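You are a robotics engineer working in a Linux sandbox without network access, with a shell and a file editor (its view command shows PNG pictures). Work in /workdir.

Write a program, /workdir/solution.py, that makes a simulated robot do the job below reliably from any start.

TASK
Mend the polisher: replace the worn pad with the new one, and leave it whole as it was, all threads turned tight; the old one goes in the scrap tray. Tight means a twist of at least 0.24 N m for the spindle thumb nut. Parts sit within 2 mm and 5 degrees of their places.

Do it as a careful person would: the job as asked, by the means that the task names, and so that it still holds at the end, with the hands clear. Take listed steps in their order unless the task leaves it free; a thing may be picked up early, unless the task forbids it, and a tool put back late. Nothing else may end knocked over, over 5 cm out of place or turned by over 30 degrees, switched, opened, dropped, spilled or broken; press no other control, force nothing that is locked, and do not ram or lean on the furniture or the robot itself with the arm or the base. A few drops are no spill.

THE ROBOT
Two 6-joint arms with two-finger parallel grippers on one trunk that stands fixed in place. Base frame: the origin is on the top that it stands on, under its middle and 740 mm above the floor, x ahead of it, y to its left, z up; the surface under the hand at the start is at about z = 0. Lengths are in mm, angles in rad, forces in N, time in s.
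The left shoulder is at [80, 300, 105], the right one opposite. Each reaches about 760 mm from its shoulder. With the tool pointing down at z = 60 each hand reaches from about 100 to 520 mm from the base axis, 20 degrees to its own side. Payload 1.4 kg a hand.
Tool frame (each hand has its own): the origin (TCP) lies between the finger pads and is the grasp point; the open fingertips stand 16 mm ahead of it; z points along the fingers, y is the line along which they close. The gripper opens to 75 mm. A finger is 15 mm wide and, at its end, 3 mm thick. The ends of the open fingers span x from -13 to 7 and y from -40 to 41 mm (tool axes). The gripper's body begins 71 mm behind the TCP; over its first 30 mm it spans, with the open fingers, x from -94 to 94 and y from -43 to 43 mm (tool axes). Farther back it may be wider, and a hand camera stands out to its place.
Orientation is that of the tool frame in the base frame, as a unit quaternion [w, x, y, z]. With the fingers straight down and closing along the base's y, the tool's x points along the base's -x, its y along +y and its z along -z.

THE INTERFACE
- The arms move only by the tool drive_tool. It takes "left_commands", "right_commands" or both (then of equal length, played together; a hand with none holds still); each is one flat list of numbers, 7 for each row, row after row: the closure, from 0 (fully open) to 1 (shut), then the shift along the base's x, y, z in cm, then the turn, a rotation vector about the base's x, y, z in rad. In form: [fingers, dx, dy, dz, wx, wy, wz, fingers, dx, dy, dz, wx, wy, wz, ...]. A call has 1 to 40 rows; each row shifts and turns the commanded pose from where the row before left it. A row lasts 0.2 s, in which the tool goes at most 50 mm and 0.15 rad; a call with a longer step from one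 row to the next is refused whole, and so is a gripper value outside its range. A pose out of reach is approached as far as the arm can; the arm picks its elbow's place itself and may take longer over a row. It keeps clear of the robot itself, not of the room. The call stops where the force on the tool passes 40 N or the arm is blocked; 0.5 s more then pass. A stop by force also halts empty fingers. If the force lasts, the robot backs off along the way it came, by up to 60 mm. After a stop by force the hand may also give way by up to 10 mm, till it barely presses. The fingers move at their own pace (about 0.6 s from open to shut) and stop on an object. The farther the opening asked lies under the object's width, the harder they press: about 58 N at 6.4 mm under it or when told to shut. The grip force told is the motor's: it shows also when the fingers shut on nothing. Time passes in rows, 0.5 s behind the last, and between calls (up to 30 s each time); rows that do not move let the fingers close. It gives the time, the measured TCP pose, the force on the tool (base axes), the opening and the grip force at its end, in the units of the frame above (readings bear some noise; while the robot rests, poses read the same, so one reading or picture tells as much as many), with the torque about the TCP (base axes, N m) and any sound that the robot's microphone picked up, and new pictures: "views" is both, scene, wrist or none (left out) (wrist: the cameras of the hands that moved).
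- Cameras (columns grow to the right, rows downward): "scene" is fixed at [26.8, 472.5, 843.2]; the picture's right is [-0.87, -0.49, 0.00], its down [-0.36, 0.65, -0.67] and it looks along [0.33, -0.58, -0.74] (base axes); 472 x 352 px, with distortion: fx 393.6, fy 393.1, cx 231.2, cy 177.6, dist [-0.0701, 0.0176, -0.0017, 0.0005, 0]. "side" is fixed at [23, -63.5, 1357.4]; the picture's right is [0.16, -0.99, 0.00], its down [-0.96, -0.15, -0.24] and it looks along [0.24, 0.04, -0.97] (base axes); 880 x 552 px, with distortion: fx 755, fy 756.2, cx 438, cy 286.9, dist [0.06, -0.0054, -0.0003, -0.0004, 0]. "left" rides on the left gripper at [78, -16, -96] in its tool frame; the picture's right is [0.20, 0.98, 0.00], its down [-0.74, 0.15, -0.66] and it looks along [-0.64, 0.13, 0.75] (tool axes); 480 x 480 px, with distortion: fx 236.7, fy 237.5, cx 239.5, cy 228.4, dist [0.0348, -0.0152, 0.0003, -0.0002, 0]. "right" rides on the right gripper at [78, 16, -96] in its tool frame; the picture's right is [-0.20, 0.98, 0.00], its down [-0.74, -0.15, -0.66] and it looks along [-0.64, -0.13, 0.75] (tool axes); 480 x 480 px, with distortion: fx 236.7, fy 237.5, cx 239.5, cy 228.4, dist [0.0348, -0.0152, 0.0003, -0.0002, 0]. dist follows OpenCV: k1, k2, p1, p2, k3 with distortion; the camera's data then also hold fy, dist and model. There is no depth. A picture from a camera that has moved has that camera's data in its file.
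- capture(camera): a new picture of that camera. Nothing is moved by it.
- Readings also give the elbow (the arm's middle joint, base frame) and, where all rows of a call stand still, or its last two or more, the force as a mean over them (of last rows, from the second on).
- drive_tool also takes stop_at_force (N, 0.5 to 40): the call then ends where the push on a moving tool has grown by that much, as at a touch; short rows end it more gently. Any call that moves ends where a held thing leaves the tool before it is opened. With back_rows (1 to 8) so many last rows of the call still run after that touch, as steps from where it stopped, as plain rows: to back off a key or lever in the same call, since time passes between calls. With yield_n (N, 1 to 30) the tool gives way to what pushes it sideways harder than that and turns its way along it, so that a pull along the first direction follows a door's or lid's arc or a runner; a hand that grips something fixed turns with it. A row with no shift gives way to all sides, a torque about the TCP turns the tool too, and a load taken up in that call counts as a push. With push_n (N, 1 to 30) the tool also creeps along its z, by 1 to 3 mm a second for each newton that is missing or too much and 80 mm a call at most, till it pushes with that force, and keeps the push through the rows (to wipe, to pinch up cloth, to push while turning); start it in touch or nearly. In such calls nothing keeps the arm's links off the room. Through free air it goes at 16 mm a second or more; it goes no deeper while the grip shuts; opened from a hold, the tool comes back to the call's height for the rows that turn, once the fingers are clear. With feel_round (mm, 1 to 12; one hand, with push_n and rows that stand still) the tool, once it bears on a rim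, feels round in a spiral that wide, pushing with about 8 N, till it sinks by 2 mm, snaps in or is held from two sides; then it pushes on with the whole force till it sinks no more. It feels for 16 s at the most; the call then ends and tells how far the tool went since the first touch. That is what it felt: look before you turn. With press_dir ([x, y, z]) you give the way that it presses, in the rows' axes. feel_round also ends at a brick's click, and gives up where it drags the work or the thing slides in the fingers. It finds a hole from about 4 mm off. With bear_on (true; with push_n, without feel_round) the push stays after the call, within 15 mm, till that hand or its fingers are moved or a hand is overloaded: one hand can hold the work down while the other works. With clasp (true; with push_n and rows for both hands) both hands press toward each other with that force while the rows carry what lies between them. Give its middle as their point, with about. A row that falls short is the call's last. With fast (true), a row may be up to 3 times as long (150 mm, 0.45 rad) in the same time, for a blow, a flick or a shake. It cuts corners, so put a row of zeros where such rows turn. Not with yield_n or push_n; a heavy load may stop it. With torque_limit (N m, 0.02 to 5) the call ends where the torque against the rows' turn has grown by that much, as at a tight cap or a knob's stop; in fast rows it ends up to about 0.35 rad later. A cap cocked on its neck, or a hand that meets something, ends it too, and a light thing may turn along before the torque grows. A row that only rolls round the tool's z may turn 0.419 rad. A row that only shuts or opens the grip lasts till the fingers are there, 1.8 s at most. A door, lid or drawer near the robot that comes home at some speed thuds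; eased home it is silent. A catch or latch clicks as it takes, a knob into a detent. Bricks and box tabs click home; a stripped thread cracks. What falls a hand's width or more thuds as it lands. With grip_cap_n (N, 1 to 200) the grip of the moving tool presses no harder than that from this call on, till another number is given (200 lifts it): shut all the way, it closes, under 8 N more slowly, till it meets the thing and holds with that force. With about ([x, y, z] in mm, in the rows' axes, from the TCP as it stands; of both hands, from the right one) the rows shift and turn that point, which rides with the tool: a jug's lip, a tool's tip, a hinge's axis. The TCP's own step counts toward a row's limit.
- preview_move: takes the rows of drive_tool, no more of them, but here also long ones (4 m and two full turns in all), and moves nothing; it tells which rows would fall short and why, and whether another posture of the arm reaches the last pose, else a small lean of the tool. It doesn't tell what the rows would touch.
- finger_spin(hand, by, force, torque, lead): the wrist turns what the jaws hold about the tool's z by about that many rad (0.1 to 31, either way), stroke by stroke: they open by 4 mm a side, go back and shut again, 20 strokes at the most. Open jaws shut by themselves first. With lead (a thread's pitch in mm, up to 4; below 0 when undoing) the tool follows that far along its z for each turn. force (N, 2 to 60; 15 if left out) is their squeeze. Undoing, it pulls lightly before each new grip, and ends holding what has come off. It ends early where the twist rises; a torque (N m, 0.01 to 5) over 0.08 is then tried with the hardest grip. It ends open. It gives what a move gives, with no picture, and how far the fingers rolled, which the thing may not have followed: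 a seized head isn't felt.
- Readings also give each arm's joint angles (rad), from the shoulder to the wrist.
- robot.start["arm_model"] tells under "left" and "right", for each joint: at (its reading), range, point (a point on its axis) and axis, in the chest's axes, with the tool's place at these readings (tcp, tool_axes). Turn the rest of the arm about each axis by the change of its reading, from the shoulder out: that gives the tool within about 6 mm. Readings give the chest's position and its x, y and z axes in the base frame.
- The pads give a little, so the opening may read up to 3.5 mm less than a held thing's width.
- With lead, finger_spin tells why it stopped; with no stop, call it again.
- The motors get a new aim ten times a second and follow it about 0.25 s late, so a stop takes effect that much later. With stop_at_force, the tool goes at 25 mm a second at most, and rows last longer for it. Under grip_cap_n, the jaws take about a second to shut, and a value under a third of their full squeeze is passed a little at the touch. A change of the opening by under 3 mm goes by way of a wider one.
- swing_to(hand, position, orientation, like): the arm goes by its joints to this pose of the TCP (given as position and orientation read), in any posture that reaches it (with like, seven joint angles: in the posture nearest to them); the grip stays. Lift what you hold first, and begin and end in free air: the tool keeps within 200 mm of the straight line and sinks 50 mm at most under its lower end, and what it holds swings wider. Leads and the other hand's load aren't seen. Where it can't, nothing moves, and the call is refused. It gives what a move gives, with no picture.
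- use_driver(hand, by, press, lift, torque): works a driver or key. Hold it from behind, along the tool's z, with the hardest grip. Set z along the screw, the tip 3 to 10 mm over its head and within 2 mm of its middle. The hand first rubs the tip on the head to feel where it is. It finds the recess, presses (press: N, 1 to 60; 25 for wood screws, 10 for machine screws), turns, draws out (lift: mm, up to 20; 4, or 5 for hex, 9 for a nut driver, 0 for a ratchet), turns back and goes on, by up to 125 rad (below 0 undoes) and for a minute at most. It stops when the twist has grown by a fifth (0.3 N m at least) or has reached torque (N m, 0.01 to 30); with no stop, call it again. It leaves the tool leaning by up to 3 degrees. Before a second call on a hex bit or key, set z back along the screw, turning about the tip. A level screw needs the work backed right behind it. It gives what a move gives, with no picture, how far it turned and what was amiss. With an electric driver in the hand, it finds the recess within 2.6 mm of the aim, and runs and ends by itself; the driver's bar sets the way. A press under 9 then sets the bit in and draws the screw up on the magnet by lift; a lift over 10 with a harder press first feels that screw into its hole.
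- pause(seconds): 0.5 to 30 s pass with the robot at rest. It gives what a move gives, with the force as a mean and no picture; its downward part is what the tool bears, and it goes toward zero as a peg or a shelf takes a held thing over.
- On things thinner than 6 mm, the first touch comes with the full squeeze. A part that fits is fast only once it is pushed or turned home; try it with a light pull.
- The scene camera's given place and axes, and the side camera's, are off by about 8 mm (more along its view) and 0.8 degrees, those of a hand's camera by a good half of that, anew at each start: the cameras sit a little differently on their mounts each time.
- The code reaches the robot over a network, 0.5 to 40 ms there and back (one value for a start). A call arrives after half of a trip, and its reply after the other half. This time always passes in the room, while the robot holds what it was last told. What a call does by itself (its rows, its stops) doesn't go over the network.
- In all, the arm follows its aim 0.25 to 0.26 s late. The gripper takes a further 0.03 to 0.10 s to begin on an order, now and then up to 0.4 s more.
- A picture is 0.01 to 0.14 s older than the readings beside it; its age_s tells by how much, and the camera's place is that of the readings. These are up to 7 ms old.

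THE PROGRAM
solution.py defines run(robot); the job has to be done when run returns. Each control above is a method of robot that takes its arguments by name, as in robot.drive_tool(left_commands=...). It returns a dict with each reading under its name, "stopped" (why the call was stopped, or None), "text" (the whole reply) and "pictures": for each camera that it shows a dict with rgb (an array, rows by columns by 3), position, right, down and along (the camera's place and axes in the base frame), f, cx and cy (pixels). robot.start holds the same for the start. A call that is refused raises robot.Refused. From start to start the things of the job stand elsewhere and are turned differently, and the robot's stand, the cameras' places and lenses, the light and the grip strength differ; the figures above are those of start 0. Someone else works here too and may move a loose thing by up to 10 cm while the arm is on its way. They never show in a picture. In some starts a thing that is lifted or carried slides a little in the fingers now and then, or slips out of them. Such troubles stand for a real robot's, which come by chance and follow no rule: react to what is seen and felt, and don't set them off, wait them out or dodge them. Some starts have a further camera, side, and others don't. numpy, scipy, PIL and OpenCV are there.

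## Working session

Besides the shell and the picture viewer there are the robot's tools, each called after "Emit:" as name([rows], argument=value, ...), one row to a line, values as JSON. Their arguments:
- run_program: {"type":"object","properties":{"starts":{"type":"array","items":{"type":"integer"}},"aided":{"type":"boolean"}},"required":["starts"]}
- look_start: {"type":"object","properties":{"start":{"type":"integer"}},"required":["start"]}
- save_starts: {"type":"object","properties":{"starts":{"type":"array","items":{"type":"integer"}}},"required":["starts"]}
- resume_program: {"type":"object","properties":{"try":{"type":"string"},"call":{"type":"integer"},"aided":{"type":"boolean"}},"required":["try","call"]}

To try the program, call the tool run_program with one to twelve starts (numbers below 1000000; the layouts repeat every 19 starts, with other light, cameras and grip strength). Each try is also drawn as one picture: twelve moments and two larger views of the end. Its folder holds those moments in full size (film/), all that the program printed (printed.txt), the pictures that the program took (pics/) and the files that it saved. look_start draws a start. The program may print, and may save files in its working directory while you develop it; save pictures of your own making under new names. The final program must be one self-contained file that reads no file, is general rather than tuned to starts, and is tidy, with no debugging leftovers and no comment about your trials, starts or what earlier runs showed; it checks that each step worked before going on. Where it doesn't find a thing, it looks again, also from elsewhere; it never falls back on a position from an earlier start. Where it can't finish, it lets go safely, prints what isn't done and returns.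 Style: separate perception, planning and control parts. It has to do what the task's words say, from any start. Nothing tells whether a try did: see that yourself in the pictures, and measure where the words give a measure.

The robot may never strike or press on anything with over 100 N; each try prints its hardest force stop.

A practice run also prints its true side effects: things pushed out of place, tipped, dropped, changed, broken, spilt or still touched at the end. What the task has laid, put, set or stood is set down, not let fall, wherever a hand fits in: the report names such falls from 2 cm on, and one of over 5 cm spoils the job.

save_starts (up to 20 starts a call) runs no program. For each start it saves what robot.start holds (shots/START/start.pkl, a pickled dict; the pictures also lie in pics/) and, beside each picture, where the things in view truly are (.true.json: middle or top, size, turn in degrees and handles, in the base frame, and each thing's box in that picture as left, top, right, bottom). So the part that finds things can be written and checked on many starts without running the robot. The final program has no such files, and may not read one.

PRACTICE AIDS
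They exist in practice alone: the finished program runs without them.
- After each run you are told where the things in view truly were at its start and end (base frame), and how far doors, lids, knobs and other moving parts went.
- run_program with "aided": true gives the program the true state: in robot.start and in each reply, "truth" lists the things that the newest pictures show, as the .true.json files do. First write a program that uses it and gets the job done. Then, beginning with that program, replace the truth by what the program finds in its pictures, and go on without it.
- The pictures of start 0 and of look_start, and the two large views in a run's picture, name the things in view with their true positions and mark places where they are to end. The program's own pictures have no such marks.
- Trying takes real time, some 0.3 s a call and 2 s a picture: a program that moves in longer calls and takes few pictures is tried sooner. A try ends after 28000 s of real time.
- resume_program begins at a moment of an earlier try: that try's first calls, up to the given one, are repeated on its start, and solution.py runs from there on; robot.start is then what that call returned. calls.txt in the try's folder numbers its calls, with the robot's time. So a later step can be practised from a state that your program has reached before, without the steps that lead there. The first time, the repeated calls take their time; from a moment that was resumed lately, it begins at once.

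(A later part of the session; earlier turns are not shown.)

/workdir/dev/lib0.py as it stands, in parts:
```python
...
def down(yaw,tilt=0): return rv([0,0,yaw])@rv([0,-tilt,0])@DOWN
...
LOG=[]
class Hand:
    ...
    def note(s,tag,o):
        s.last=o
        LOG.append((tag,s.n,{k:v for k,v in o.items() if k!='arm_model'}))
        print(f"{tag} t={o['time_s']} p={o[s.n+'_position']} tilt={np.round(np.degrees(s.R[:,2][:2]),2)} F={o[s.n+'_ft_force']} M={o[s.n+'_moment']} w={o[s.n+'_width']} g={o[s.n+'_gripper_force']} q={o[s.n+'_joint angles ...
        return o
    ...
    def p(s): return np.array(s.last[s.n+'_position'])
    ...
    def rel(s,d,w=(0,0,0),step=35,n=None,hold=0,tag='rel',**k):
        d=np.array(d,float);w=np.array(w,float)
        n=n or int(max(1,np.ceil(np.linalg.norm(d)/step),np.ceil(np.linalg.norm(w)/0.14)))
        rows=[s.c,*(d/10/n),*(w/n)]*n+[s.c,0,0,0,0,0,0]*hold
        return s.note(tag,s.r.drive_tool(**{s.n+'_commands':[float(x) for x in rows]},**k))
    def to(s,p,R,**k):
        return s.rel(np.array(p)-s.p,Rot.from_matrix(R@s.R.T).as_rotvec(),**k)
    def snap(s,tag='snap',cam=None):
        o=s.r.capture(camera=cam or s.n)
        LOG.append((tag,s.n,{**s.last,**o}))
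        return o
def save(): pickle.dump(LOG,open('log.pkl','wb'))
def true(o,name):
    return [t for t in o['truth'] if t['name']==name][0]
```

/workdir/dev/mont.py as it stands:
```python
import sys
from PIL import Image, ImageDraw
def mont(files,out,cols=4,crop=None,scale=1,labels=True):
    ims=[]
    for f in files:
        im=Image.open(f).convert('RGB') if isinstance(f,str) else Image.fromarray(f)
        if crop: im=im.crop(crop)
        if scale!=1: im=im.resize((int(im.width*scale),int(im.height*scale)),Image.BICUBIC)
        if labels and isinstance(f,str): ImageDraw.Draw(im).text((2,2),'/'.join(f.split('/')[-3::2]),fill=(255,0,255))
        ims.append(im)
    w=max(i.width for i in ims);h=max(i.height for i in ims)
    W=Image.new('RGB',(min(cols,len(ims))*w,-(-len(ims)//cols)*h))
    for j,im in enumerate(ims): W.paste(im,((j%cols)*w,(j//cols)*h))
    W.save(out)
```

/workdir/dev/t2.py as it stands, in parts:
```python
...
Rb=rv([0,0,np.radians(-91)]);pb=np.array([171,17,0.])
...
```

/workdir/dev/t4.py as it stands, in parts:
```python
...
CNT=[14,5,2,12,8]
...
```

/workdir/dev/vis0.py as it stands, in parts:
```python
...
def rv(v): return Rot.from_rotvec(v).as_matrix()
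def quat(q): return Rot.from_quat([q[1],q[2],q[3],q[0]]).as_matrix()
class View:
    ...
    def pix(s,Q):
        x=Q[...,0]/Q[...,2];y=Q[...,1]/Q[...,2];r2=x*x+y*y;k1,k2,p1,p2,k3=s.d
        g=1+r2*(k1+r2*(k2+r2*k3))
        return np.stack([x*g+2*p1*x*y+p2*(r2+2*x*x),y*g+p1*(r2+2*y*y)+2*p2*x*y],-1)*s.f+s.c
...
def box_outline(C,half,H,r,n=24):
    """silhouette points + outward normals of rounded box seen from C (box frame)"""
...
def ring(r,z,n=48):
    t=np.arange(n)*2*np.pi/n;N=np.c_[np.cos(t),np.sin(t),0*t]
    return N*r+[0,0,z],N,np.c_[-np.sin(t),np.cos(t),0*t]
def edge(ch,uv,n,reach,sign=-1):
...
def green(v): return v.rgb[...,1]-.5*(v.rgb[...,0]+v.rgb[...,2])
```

View /workdir/pics/m.png

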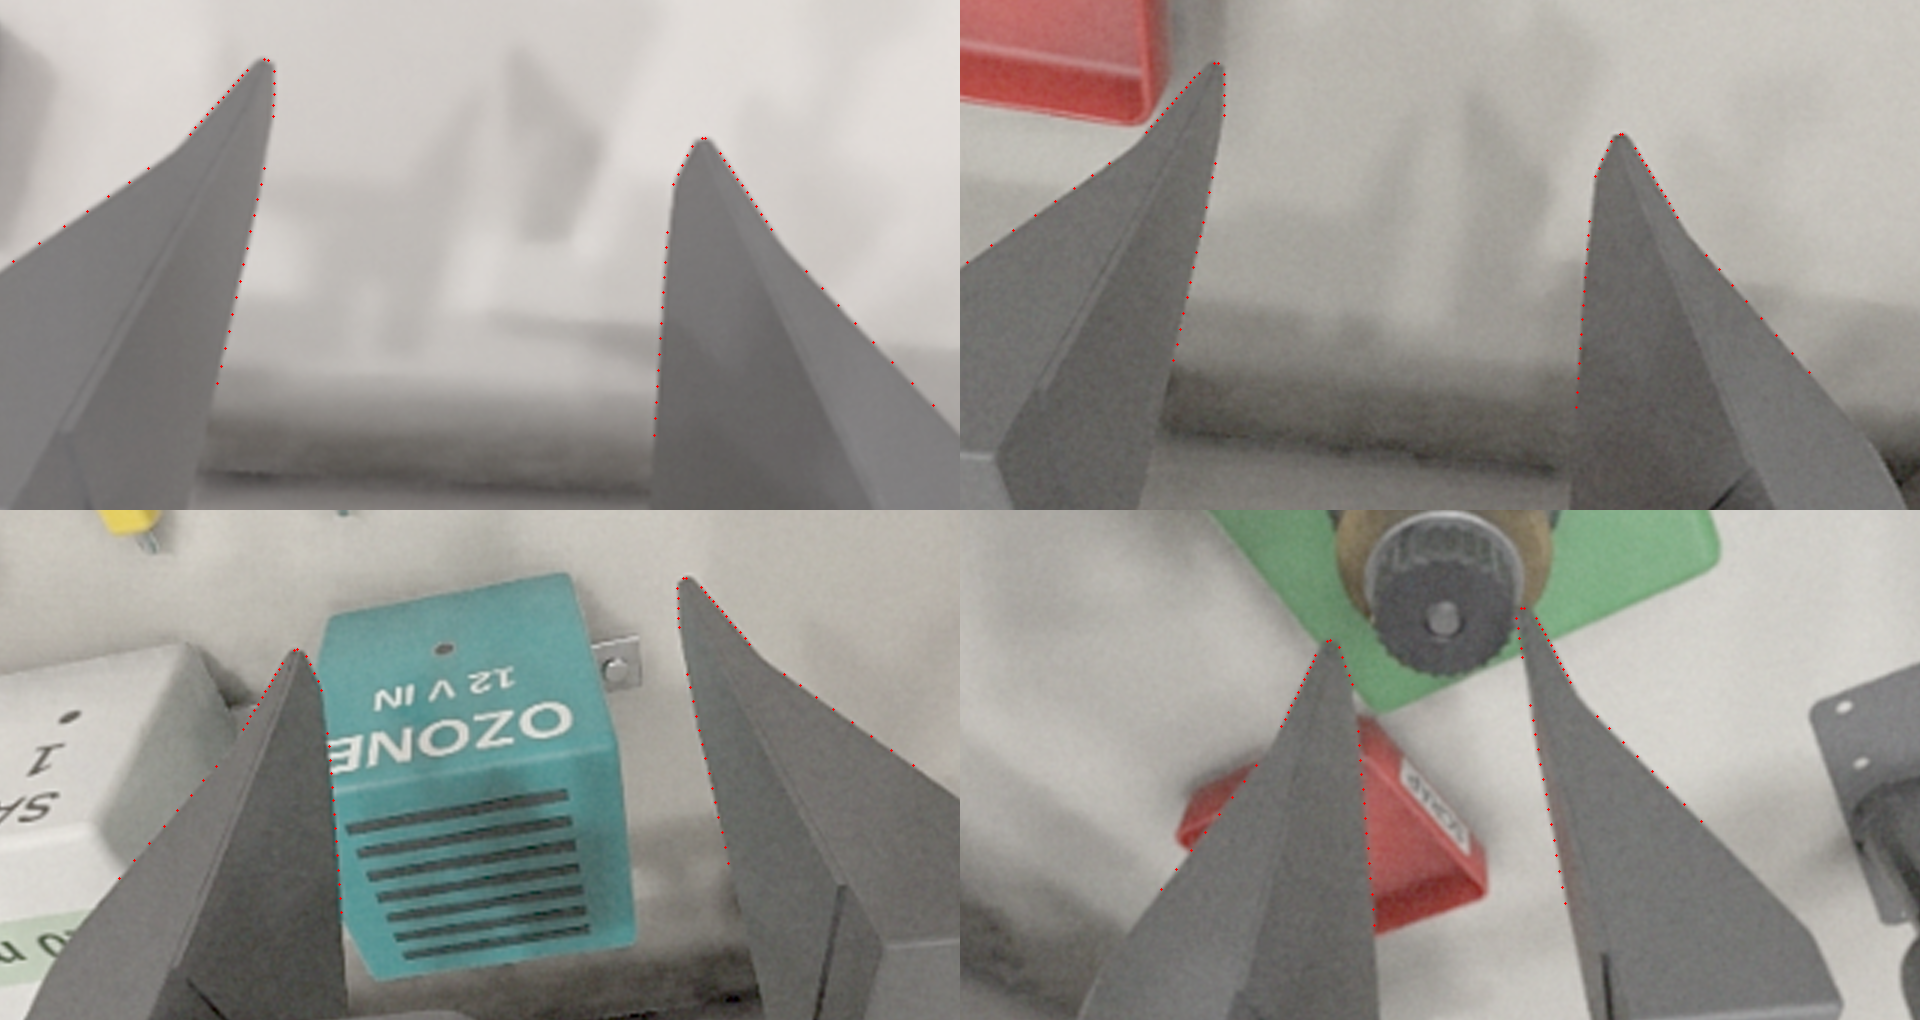

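```bash
cd /workdir
cat > dev/lib1.py <<'EOF'
FV=np.array([(-41.4,1.17,-25),(-7.7,0,16),(5.34,0,16),(5.34,2.77,16),(5.54,7.48,-11.06),(5.61,20.34,-41.93)]);CNT=[14,5,2,12,8]
def fpts(w):
    P=[];T=[];sg=[]
    for s in(-1,1):
        U=FV*[1,s,1]+[0,s*w/2,0]
        for k,n in enumerate(CNT):
            t=np.linspace(.15,.85,n) if n>2 else np.array([.4,.6])
            P.append(U[k]+np.outer(t,U[k+1]-U[k]));T.append(np.tile((U[k+1]-U[k])/np.linalg.norm(U[k+1]-U[k]),(n,1)));sg+=[s]*n
    return np.vstack(P),np.vstack(T),np.array(sg)
def calib(o,h):
    v=View(o['pictures'][h]);Rt=quat(o[h+'_orientation']);pt=np.array(o[h+'_position'])
    R0=Rt.T@v.R;C0=Rt.T@(v.C-pt);P,T,sg=fpts(o[h+'_width']);ch=v.rgb.max(2)
    def proj(x):
        R=rv(x[3:]/100)@R0;C=C0+x[:3]
        uv=v.pix((P-C)@R);t=v.pix((P+.1*T-C)@R)-uv;t/=np.linalg.norm(t,axis=1)[:,None]
        return uv,np.c_[t[:,1],-t[:,0]]*sg[:,None]
    g=cv2.GaussianBlur(np.log(ch+10),(0,0),1.5);best=-1e9
    for dz in np.arange(-15,16,3):
        x=np.r_[R0[:,2]*dz,0,0,0];uv,n=proj(x)
        sh=np.stack(np.meshgrid(np.arange(-26,27,1.5),np.arange(-26,27,1.5)),-1).reshape(-1,1,2)
        a=uv+sh+3*n;b=uv+sh-3*n
        wt=np.tile(np.repeat([1,2,4,1,0],CNT),2)
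        sc=(np.clip(map_coordinates(g,[a[...,1],a[...,0]],order=1)-map_coordinates(g,[b[...,1],b[...,0]],order=1),-.5,.5)*wt).sum(1)
        if sc.max()>best:
            best=sc.max();X=np.r_[x[:3]-R0[:,:2]@sh[sc.argmax(),0]*130/v.f[0],0,0,0]
    for reach in(8,5,3,2):
        uv,n=proj(X);off,w=edge(ch,uv,n,reach,1);U=uv+n*off[:,None]
        f=lambda x:np.r_[((proj(x)[0]-U)*n).sum(1)*(w>5)/.3,x/[4,4,4,.45,.45,.45]]
        X=least_squares(f,X,loss='cauchy',f_scale=reach/2).x
    print('calib',h,np.round(X,2))
    return rv(X[3:]/100)@R0,C0+X[:3]
def fitbox(v,R,C,H=50,r=6,rc=34,reaches=(20,14,8,4,3,2,2)):
    ch=green(v)
    for reach in reaches:
        P,N,G=box_outline(C,65,H,r)
        uv=v.pix((P-C)@R)
        Nc=N@R; n=Nc[:,:2]/np.linalg.norm(Nc[:,:2],axis=1)[:,None]
        off,w=edge(ch,uv,n,reach)
        P2,N2,T2=ring(rc,H); uv2=v.pix((P2-C)@R);t=v.pix((P2+.1*T2-C)@R)-uv2;t/=np.linalg.norm(t,axis=1)[:,None];n2=np.c_[-t[:,1],t[:,0]]
        n2*=np.sign(((uv2-uv2.mean(0))*n2).sum(1))[:,None]
        off2,w2=edge(ch,uv2,n2,reach,1); w2*=(N2@(C/np.linalg.norm(C[:2]))>-0.1)
        PP=np.r_[P,P2];U=np.r_[uv+n*off[:,None],uv2+n2*off2[:,None]];nn=np.r_[n,n2];W=np.r_[w,w2]>3
        f=lambda x:np.r_[((v.pix((PP-C-x[:3])@(rv(x[3:]/200)@R))-U)*nn).sum(1)[W],x*.02]
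        o=least_squares(f,np.zeros(6),loss='cauchy',f_scale=max(.3,reach/8))
        C=C+o.x[:3];R=rv(o.x[3:]/200)@R
    return R,C,(abs(o.fun[:-6])<.7).sum()
class VHand(Hand):
    def __init__(s,robot,name):
        super().__init__(robot,name)
        s.mR,s.mC=calib(robot.start,name); s.dR=np.eye(3); s.dp=np.zeros(3)
    @property
    def tp(s): return s.p+s.dp
    @property
    def tR(s): return s.dR@s.R
    def see(s,tag='see'):
        o=s.snap(tag);t=true(o,'spindle polisher');Rb=rv([0,0,np.radians(t['yaw'])]);pb=np.array(t['centre'])*[1,1,0]
        v=View(o['pictures'][s.n])
        R,C,n=fitbox(v,Rb.T@s.tR@s.mR,Rb.T@(s.tp+s.tR@s.mC-pb))
        Rt=Rb@R@s.mR.T;pt=pb+Rb@C-Rt@s.mC
        s.dR=Rt@s.R.T;s.dp=pt-s.p;s.pb=pb
        print('   see',tag,'n',n,'rel',np.round(pt-pb,1),'tilt',np.round(np.degrees(Rt[:2,2]),1),'dp',np.round(s.dp,1),'dR',np.round(np.degrees(Rot.from_matrix(s.dR).as_rotvec()),1),'box',t['centre'],t['yaw'],[(x['name'][-5:],x['centre'],x['yaw'],x['tilt']) for x in o['truth'] if x['name'] in('spindle thumb nut','clamp flange','worn pad')])
    def tto(s,p,R,**k):
        return s.rel(np.array(p)-s.tp,Rot.from_matrix(R@s.tR.T).as_rotvec(),**k)
EOF
cat > dev/e2.py <<'EOF'
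def run(robot):
    h=VHand(robot,'right')
    c=np.array(true(robot.start,'spindle polisher')['centre'])*[1,1,0]
    b=np.arctan2(c[1]+300,c[0]-60)
    h.rel([-30,0,30])
    h.to(c+[0,0,155],down(b)); h.see()
    h.c=0.3
    h.tto(c+[0,0,140],down(b)); h.see()
    h.tto(c+[0,0,122],down(b)); h.see()
    h.tto(c+[0,0,120],down(b)); h.see()
    h.c=1; h.rel([0,0,0],n=2,grip_cap_n=30); h.see()
    for k in range(8):
        o=h.note('spin',robot.finger_spin(hand='right',by=-6.3,force=40,lead=-1.25)); print([l for l in o['text'].split('\n') if not l.startswith(('left_','right_','chest','time'))]); h.see()
        if o['right_gripper_force']>5: break
    save()
EOF
cat dev/lib0.py dev/vis0.py dev/lib1.py dev/e2.py > solution.py
```

```text
(no output)
```

Emit:
run_program(starts=[1], aided=true)

```text
start 1: the program ran to its end; ended at 471 s after 25 calls; force stops 0; side effects: sp flange is still touched; sp nut is still touched; picture: runs/003_start1/film.png
truly, at the start (base frame, mm): spindle polisher middle [171.0, 17.0, 58.0], turned -91.0 degrees; new pad middle [143.0, -131.0, 21.0], turned -91.0 degrees; clamp flange middle [171.0, 17.0, 97.0], turned -91.0 degrees; spindle thumb nut middle [171.0, 17.0, 109.0], turned -91.0 degrees; worn pad middle [171.0, 17.0, 81.0], turned -91.0 degrees; scrap top [315.0, 160.0, 4.0], turned -90.0 degrees; red plug middle [230.0, -290.0, 7.0], turned 90.0 degrees; yellow plug middle [230.0, -355.0, 7.0], turned 90.0 degrees; scrap tray middle [315.0, 160.0, 15.0], turned -90.0 degrees; blue plug middle [230.0, -420.0, 7.0], turned 90.0 degrees; pad board middle [143.0, -131.0, 4.0], turned -91.0 degrees; polisher leaflet middle [497.0, -72.0, 303.0], turned -90.0 degrees; wiring chart middle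 [491.0, -520.0, 303.0], turned -90.0 degrees
truly, at the end (base frame, mm): spindle polisher middle [171.0, 17.0, 58.0], turned -91.0 degrees; new pad middle [143.0, -131.0, 21.0], turned -91.0 degrees; clamp flange middle [171.0, 16.0, 98.0], turned -75.0 degrees; spindle thumb nut middle [171.0, 17.0, 109.0], turned -40.0 degrees; worn pad middle [171.0, 16.0, 81.0], turned -88.0 degrees; scrap top [315.0, 160.0, 4.0], turned -90.0 degrees; pad board middle [143.0, -131.0, 4.0], turned -91.0 degrees; scrap tray middle [315.0, 160.0, 15.0], turned -90.0 degrees; red plug middle [230.0, -290.0, 7.0], turned 90.0 degrees; polisher leaflet middle [497.0, -72.0, 303.0], turned -90.0 degrees; yellow plug middle [230.0, -355.0, 7.0], turned 90.0 degrees
ge', [171.0, 17.0, 98.0], -90.0, 0), ('b nut', [171.0, 17.0, 109.0], 9.0, 0), ('n pad', [171.0, 16.0, 81.0], -91.0, 0)]
spin t=208.3 p=[165.3, 21.9, 115.9] tilt=[ 1.85 -0.76] F=[1.7, 0.9, 0.4] M=[-0.04, -0.01, 0.02] w=75.0 g=0.0 q=[1.386, 0.171, 0.0, 1.681, 1.297, 1.606, -2.056] stop=None
['fingers rolled: -0.052', 'strokes: 3']
   see see n 82 rel [ -4.5   0.6 113.1] tilt [ 4.4 -1.9] dp [ 1.2 -4.3 -2.8] dR [-1.2 -2.6 -0.5] box [171.0, 17.0, 58.0] -91.0 [('lange', [171.0, 17.0, 98.0], -88.0, 0), ('b nut', [171.0, 17.0, 109.0], 9.0, 0), ('n pad', [171.0, 16.0, 81.0], -90.0, 0)]
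spin t=273.9 p=[163.3, 21.0, 114.5] tilt=[ 2.54 -0.65] F=[0.9, 0.5, 0.8] M=[-0.04, -0.02, -0.01] w=75.0 g=0.1 q=[1.398, 0.161, 0.0, 1.7, 1.285, 1.614, -2.056] stop=None
['fingers rolled: -0.052', 'strokes: 3']
   see see n 93 rel [ -5.9  -0.5 112. ] tilt [ 3.9 -1.7] dp [ 1.8 -4.5 -2.5] dR [-1.  -1.4 -0.3] box [171.0, 17.0, 58.0] -91.0 [('lange', [171.0, 17.0, 98.0], -90.0, 0), ('b nut', [171.0, 17.0, 109.0], 9.0, 0), ('n pad', [171.0, 17.0, 81.0], -92.0, 0)]
spin t=336.8 p=[160.6, 21.4, 115.5] tilt=[ 2.97 -1.14] F=[0.2, -0.8, -0.4] M=[0.04, 0.02, -0.01] w=74.3 g=0.0 q=[1.41, 0.164, 0.0, 1.693, 1.293, 1.625, -2.058] stop=None
['fingers rolled: -0.052', 'strokes: 3']
   see see n 106 rel [ -7.    0.  113.5] tilt [ 3. -2.] dp [ 3.4 -4.4 -2. ] dR [-0.8  0.  -0.5] box [171.0, 17.0, 58.0] -91.0 [('lange', [171.0, 17.0, 98.0], -94.0, 0), ('b nut', [171.0, 17.0, 109.0], 9.0, 0), ('n pad', [171.0, 17.0, 81.0], -93.0, 0)]
spin t=401.5 p=[157.7, 19.0, 118.5] tilt=[ 3.32 -1.76] F=[0.7, -1.3, -0.3] M=[0.0, 0.02, 0.03] w=75.0 g=0.0 q=[1.422, 0.162, 0.0, 1.684, 1.316, 1.634, -2.056] stop=None
['fingers rolled: -0.052', 'strokes: 3']
   see see n 103 rel [ -9.7  -2.4 116.5] tilt [ 3.3 -2.7] dp [ 3.6 -4.4 -2. ] dR [-0.9 -0.  -0.4] box [171.0, 17.0, 58.0] -91.0 [('lange', [171.0, 17.0, 98.0], -100.0, 0), ('b nut', [171.0, 17.0, 109.0], 9.0, 0), ('n pad', [171.0, 16.0, 81.0], -94.0, 0)]
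spin t=471.1 p=[147.9, 14.3, 122.8] tilt=[ 2.26 -3.55] F=[-0.1, 0.9, 0.4] M=[-0.05, 0.05, -0.01] w=0.0 g=18.8 q=[1.442, 0.168, 0.0, 1.658, 1.374, 1.618, -2.053] stop=the grip shut on nothing
['fingers rolled: -0.035', 'strokes: 2', 'stopped: the grip shut on nothing']
   see see n 101 rel [-20.6  -6.9 120.8] tilt [ 2.2 -4.6] dp [ 2.5 -4.2 -2. ] dR [-1.1 -0.  -0.4] box [171.0, 17.0, 58.0] -91.0 [('lange', [171.0, 16.0, 98.0], -75.0, 0), ('b nut', [171.0, 17.0, 109.0], -40.0, 0), ('n pad', [171.0, 16.0, 81.0], -88.0, 0)]
```

```bash
cd /workdir; head -22 runs/003_start1/printed.txt | cut -c1-330; python3 -c "
import sys,glob; sys.path.insert(0,'dev')
from mont import *
f=sorted(glob.glob('runs/003_start1/pics/*_right.png'))
mont(f[3:9],'pics/m.png',3,crop=(120,60,360,300),scale=2.3)
"
```

```text
calib right [ 0.07 -0.96  1.85 -0.44 -0.55 -1.31]
rel t=1.3 p=[268.2, -243.7, 153.7] tilt=[-1.49 -0.11] F=[2.0, 0.7, -1.0] M=[-0.01, -0.03, 0.01] w=75.0 g=0.0 q=[0.216, -0.024, 0.0, 1.742, 1.45, 1.566, 0.216] stop=None
rel t=3.7 p=[175.6, 10.9, 158.1] tilt=[0.09 0.48] F=[2.6, 5.0, 3.1] M=[-0.03, 0.0, -0.06] w=75.0 g=0.1 q=[1.211, 0.417, 0.0, 1.187, 1.529, 1.569, 0.014] stop=None
   see see n 104 rel [  6.  -10.9 157.7] tilt [-0.2 -0.4] dp [ 1.4 -4.8 -0.4] dR [-0.9  0.3 -0.4] box [171.0, 17.0, 58.0] -91.0 [('lange', [171.0, 17.0, 97.0], -91.0, 0), ('b nut', [171.0, 17.0, 109.0], -91.0, 0), ('n pad', [171.0, 17.0, 81.0], -91.0, 0)]
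rel t=5.1 p=[167.3, 22.0, 140.4] tilt=[0.13 0.8 ] F=[-0.6, -0.9, 1.4] M=[0.01, -0.02, 0.03] w=53.0 g=0.1 q=[1.246, 0.431, 0.0, 1.234, 1.463, 1.567, 0.009] stop=None
   see see n 126 rel [ -2.6   0.  140.2] tilt [-0.  -0.2] dp [ 1.1 -5.  -0.2] dR [-1.   0.2 -0.4] box [171.0, 17.0, 58.0] -91.0 [('lange', [171.0, 17.0, 97.0], -91.0, 0), ('b nut', [171.0, 17.0, 109.0], -91.0, 0), ('n pad', [171.0, 17.0, 81.0], -91.0, 0)]
rel t=5.9 p=[170.0, 22.0, 119.5] tilt=[0.01 0.57] F=[-0.5, 3.0, 0.8] M=[-0.03, 0.05, -0.04] w=53.0 g=0.1 q=[1.241, 0.429, 0.0, 1.321, 1.381, 1.567, -0.003] stop=None
   see see n 114 rel [ -1.4   0.4 118.6] tilt [-0.  -0.5] dp [-0.4 -4.6 -0.9] dR [-1.   0.1  0. ] box [171.0, 17.0, 58.0] -91.0 [('lange', [171.0, 17.0, 97.0], -91.0, 0), ('b nut', [171.0, 17.0, 109.0], -91.0, 0), ('n pad', [171.0, 17.0, 81.0], -91.0, 0)]
rel t=6.8 p=[171.2, 22.1, 120.3] tilt=[0.16 0.96] F=[-0.3, 1.6, 1.4] M=[-0.04, 0.02, -0.01] w=53.0 g=0.0 q=[1.237, 0.426, 0.0, 1.323, 1.377, 1.567, -0.002] stop=None
   see see n 106 rel [1.000e-01 5.000e-01 1.194e+02] tilt [ 0.1 -0.2] dp [-0.1 -4.6 -0.9] dR [-1.1  0.1  0. ] box [171.0, 17.0, 58.0] -91.0 [('lange', [171.0, 17.0, 97.0], -91.0, 0), ('b nut', [171.0, 17.0, 109.0], -91.0, 0), ('n pad', [171.0, 17.0, 81.0], -91.0, 0)]
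rel t=8.6 p=[171.1, 21.6, 121.8] tilt=[0.19 1.12] F=[-0.8, -1.7, 0.3] M=[-0.07, -0.08, -0.01] w=30.3 g=27.6 q=[1.236, 0.421, 0.0, 1.325, 1.377, 1.567, 0.002] stop=None
   see see n 103 rel [ 1.000e-01 -1.000e-01  1.211e+02] tilt [0.1 0.1] dp [ 0.  -4.7 -0.7] dR [-1.1  0.1 -0.1] box [171.0, 17.0, 58.0] -91.0 [('lange', [171.0, 17.0, 97.0], -91.0, 0), ('b nut', [171.0, 17.0, 109.0], -91.0, 0), ('n pad', [171.0, 17.0, 81.0], -91.0, 0)]
spin t=82.2 p=[168.9, 22.1, 119.4] tilt=[0.99 0.37] F=[0.4, 0.2, -0.5] M=[-0.01, 0.01, 0.02] w=74.8 g=0.0 q=[1.367, 0.162, 0.0, 1.674, 1.297, 1.585, -2.054] stop=None
['fingers rolled: -1.798', 'strokes: 5']
   see see n 67 rel [ -3.4  -0.5 115.4] tilt [5.  0.1] dp [-1.3 -5.6 -4. ] dR [-0.2 -4.  -0.6] box [171.0, 17.0, 58.0] -91.0 [('lange', [171.0, 17.0, 98.0], -90.0, 0), ('b nut', [171.0, 17.0, 109.0], 9.0, 0), ('n pad', [171.0, 17.0, 81.0], -91.0, 0)]
spin t=145.3 p=[168.2, 23.3, 114.6] tilt=[ 1.33 -0.39] F=[0.5, 0.8, 0.6] M=[-0.04, -0.01, -0.03] w=75.0 g=0.0 q=[1.375, 0.176, 0.0, 1.679, 1.288, 1.595, -2.054] stop=None
['fingers rolled: -0.052', 'strokes: 3']
   see see n 66 rel [ -3.5   1.6 111.2] tilt [ 4.7 -1. ] dp [-0.7 -4.7 -3.4] dR [-0.6 -3.4 -0.4] box [171.0, 17.0, 58.0] -91.0 [('lange', [171.0, 17.0, 98.0], -90.0, 0), ('b nut', [171.0, 17.0, 109.0], 9.0, 0), ('n pad', [171.0, 16.0, 81.0], -91.0, 0)]
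spin t=208.3 p=[165.3, 21.9, 115.9] tilt=[ 1.85 -0.76] F=[1.7, 0.9, 0.4] M=[-0.04, -0.01, 0.02] w=75.0 g=0.0 q=[1.386, 0.171, 0.0, 1.681, 1.297, 1.606, -2.056] stop=None
['fingers rolled: -0.052', 'strokes: 3']
   see see n 82 rel [ -4.5   0.6 113.1] tilt [ 4.4 -1.9] dp [ 1.2 -4.3 -2.8] dR [-1.2 -2.6 -0.5] box [171.0, 17.0, 58.0] -91.0 [('lange', [171.0, 17.0, 98.0], -88.0, 0), ('b nut', [171.0, 17.0, 109.0], 9.0, 0), ('n pad', [171.0, 16.0, 81.0], -90.0, 0)]
spin t=273.9 p=[163.3, 21.0, 114.5] tilt=[ 2.54 -0.65] F=[0.9, 0.5, 0.8] M=[-0.04, -0.02, -0.01] w=75.0 g=0.1 q=[1.398, 0.161, 0.0, 1.7, 1.285, 1.614, -2.056] stop=None
```

View /workdir/pics/m.png

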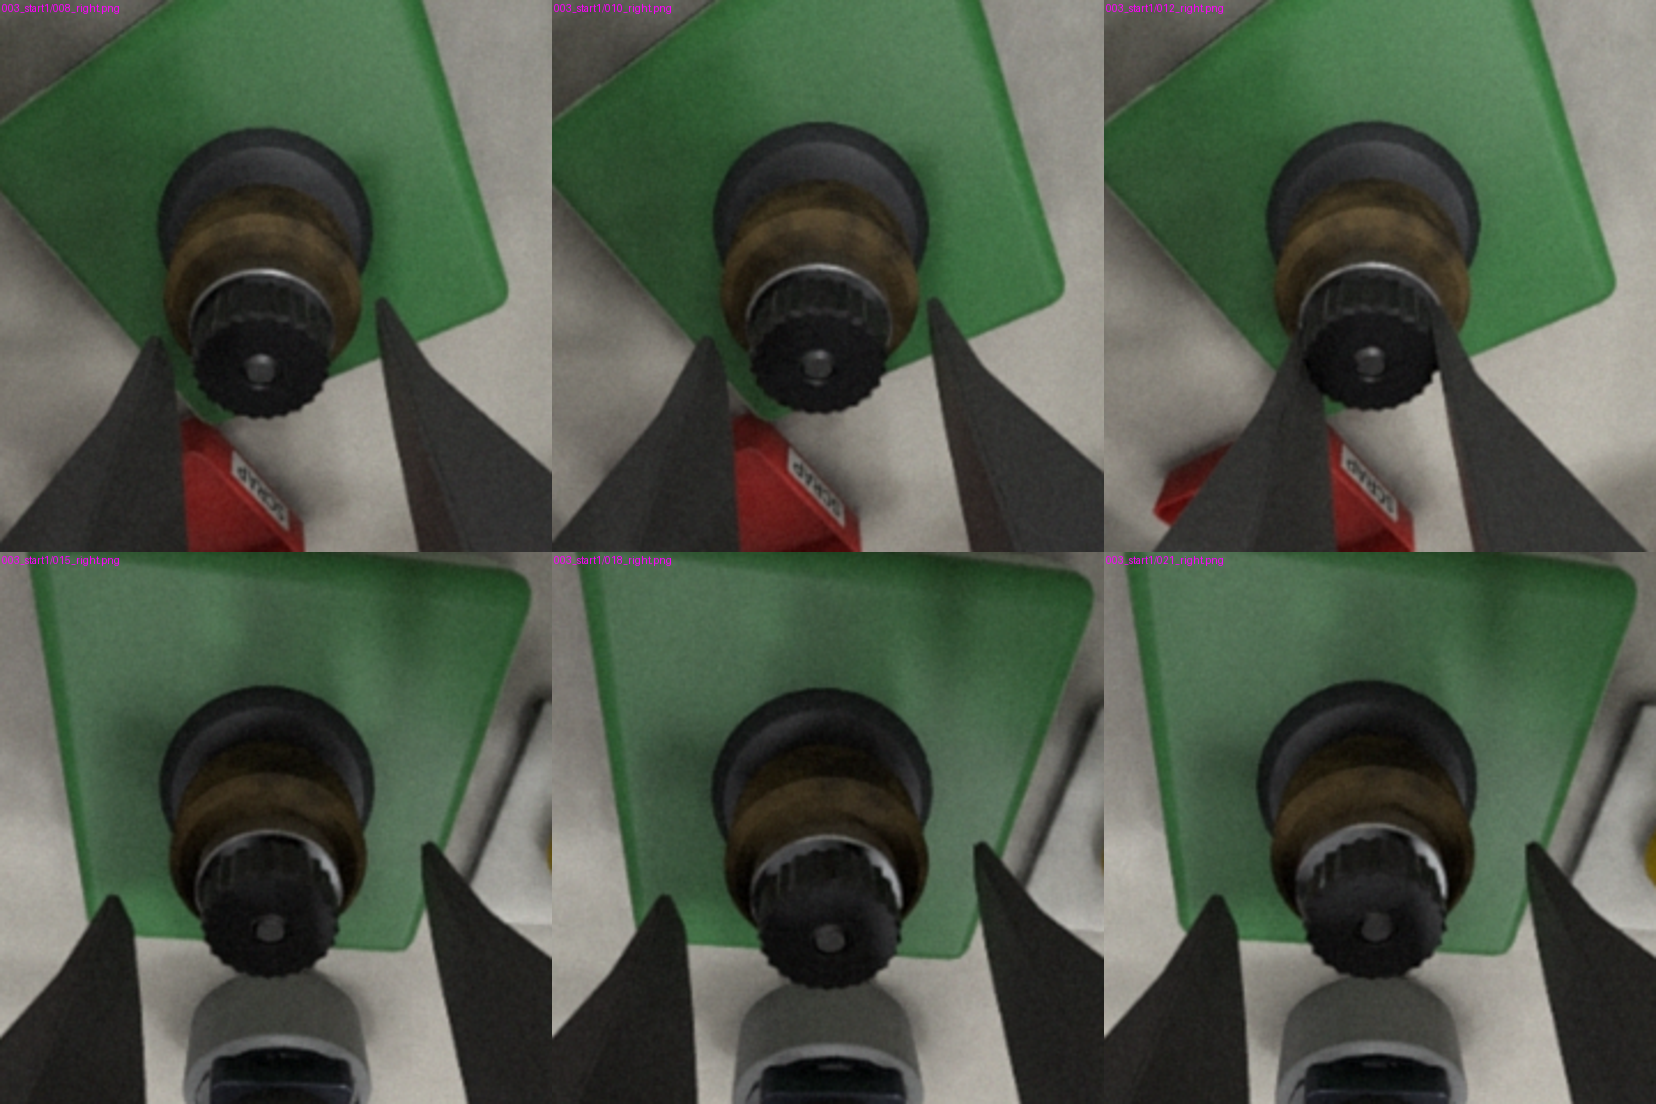

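```bash
cd /workdir
cat > dev/e3.py <<'EOF'
def run(robot):
    h=VHand(robot,'right')
    c=np.array(true(robot.start,'spindle polisher')['centre'])*[1,1,0]
    b=np.arctan2(c[1]+300,c[0]-60)
    h.rel([-30,0,30])
    h.to(c+[0,0,155],down(b)); h.see()
    h.c=0.3
    h.tto(c+[0,0,140],down(b)); h.see()
    dp,dR=h.dp,h.dR
    z=121
    A=1.5
    for k in range(30):
        h.tto(c+[0,0,z],down(b-A),tag='back'); h.tto(c+[0,0,z],down(b-A),tag='fix')
        h.c=1; h.rel([0,0,0],n=1,grip_cap_n=30 if k else 60,tag='grip')
        z0=h.p[2]
        h.rel([0,0,1],[0,0,2*A],tag='turn')
        h.rel([0,0,8],hold=2,tag='pull')
        z1=h.p[2]
        h.see();h.dp,h.dR=dp,dR
        if z1-z0>7.5: break
        z=121+[t for t in LOG[-1][2]['truth'] if 'nut' in t['name']][0]['centre'][2]-109
        h.rel([0,0,-9],tag='relax')
        h.c=.35; h.rel([0,0,0],n=1,tag='open')
    save()
EOF
cat dev/lib0.py dev/vis0.py dev/lib1.py dev/e3.py > solution.py
```

```text
(no output)
```

Emit:
run_program(starts=[1], aided=true)

```text
start 1: the program ran to its end; ended at 214 s after 115 calls; force stops 0; side effects: sp nut is still touched; picture: runs/004_start1/film.png
truly, at the start (base frame, mm): spindle polisher middle [171.0, 17.0, 58.0], turned -91.0 degrees; new pad middle [143.0, -131.0, 21.0], turned -91.0 degrees; clamp flange middle [171.0, 17.0, 97.0], turned -91.0 degrees; spindle thumb nut middle [171.0, 17.0, 109.0], turned -91.0 degrees; worn pad middle [171.0, 17.0, 81.0], turned -91.0 degrees; scrap top [315.0, 160.0, 4.0], turned -90.0 degrees; red plug middle [230.0, -290.0, 7.0], turned 90.0 degrees; yellow plug middle [230.0, -355.0, 7.0], turned 90.0 degrees; scrap tray middle [315.0, 160.0, 15.0], turned -90.0 degrees; blue plug middle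 [230.0, -420.0, 7.0], turned 90.0 degrees; pad board middle [143.0, -131.0, 4.0], turned -91.0 degrees; polisher leaflet middle [497.0, -72.0, 303.0], turned -90.0 degrees; wiring chart middle [491.0, -520.0, 303.0], turned -90.0 degrees
truly, at the end (base frame, mm): spindle polisher middle [171.0, 17.0, 58.0], turned -91.0 degrees; new pad middle [143.0, -131.0, 21.0], turned -91.0 degrees; clamp flange middle [171.0, 17.0, 98.0], turned -91.0 degrees; spindle thumb nut middle [171.0, 17.0, 116.0], turned -40.0 degrees; worn pad middle [171.0, 17.0, 81.0], turned -91.0 degrees; scrap top [315.0, 160.0, 4.0], turned -90.0 degrees; scrap tray middle [315.0, 160.0, 15.0], turned -90.0 degrees; pad board middle [143.0, -131.0, 4.0], turned -91.0 degrees; polisher leaflet middle [497.0, -72.0, 303.0], turned -90.0 degrees; red plug middle [230.0, -290.0, 7.0], turned 90.0 degrees; yellow plug middle [230.0, -355.0, 7.0], turned 90.0 degrees
5, 1.398, 1.587, 1.375] stop=None
fix t=193.7 p=[169.7, 21.2, 128.1] tilt=[0.39 1.22] F=[0.8, 5.1, 2.1] M=[-0.1, -0.03, -0.05] w=49.1 g=0.2 q=[1.114, 0.258, 0.0, 1.52, 1.34, 1.569, 1.375] stop=None
grip t=195.1 p=[168.7, 20.6, 127.6] tilt=[0.39 1.22] F=[-1.0, -1.4, -0.2] M=[0.28, -0.09, -0.03] w=30.4 g=29.1 q=[1.114, 0.255, 0.0, 1.525, 1.339, 1.567, 1.377] stop=None
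turn t=200.0 p=[170.2, 21.0, 129.4] tilt=[-0.8  -2.17] F=[-0.3, -0.3, -1.0] M=[-0.01, -0.07, -0.06] w=30.4 g=28.6 q=[1.363, 0.321, 0.0, 1.433, 1.426, 1.564, -1.367] stop=None
pull t=201.2 p=[170.5, 21.6, 134.6] tilt=[-0.76 -1.95] F=[-0.5, -0.2, -1.0] M=[-0.01, -0.01, -0.02] w=30.4 g=28.6 q=[1.365, 0.321, 0.0, 1.412, 1.443, 1.564, -1.367] stop=None
   see see n 92 rel [  2.6   0.8 133.5] tilt [-0.4 -3.4] dp [ 3.1 -3.8 -1.1] dR [-1.4 -0.4 -0.4] box [171.0, 17.0, 58.0] -91.0 [('lange', [171.0, 17.0, 98.0], -91.0, 0), ('b nut', [171.0, 18.0, 122.0], -37.0, 3), ('n pad', [171.0, 17.0, 81.0], -91.0, 0)]
relax t=202.1 p=[170.5, 21.1, 129.0] tilt=[-0.62 -1.86] F=[1.4, 1.3, 1.3] M=[-0.02, 0.04, -0.01] w=30.8 g=30.2 q=[1.365, 0.316, 0.0, 1.443, 1.415, 1.567, -1.365] stop=None
open t=203.1 p=[170.3, 20.9, 128.7] tilt=[-0.71 -1.72] F=[0.8, 0.2, 1.8] M=[-0.05, 0.0, 0.0] w=48.6 g=0.0 q=[1.365, 0.314, 0.0, 1.447, 1.414, 1.566, -1.365] stop=None
back t=208.0 p=[168.2, 22.8, 134.5] tilt=[-0.24 -1.93] F=[-1.8, -1.6, -1.2] M=[0.04, 0.02, 0.05] w=48.6 g=0.1 q=[1.126, 0.318, 0.0, 1.417, 1.438, 1.581, 1.375] stop=None
fix t=208.8 p=[169.9, 20.9, 135.2] tilt=[0.76 1.4 ] F=[0.3, 2.0, 1.2] M=[-0.09, 0.0, -0.01] w=48.6 g=0.0 q=[1.114, 0.257, 0.0, 1.494, 1.365, 1.573, 1.374] stop=None
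grip t=210.3 p=[170.0, 20.1, 134.0] tilt=[0.28 1.23] F=[-0.5, 1.2, -0.1] M=[-0.24, -0.09, -0.02] w=30.8 g=26.4 q=[1.11, 0.257, 0.0, 1.499, 1.363, 1.567, 1.372] stop=None
turn t=213.2 p=[177.4, 40.7, 135.2] tilt=[0.74 5.64] F=[-0.1, 0.4, 0.0] M=[0.0, 0.05, 0.04] w=0.0 g=8.0 q=[1.218, 0.433, 0.0, 1.243, 1.368, 1.548, 0.08] stop=stopped in row 12 (right hand): the held thing left the tool; the commanded pose is now the measured one
pull t=214.3 p=[178.0, 39.5, 142.6] tilt=[0.74 5.63] F=[-1.9, -1.3, -1.0] M=[0.09, 0.0, -0.01] w=0.0 g=38.5 q=[1.216, 0.435, 0.0, 1.211, 1.4, 1.548, 0.079] stop=None
   see see n 97 rel [  6.7  17.9 141.6] tilt [0.8 4.7] dp [-0.3 -4.6 -1. ] dR [-0.9 -0.  -0.1] box [171.0, 17.0, 58.0] -91.0 [('lange', [171.0, 17.0, 98.0], -91.0, 0), ('b nut', [171.0, 17.0, 116.0], -40.0, 0), ('n pad', [171.0, 17.0, 81.0], -91.0, 0)]
```

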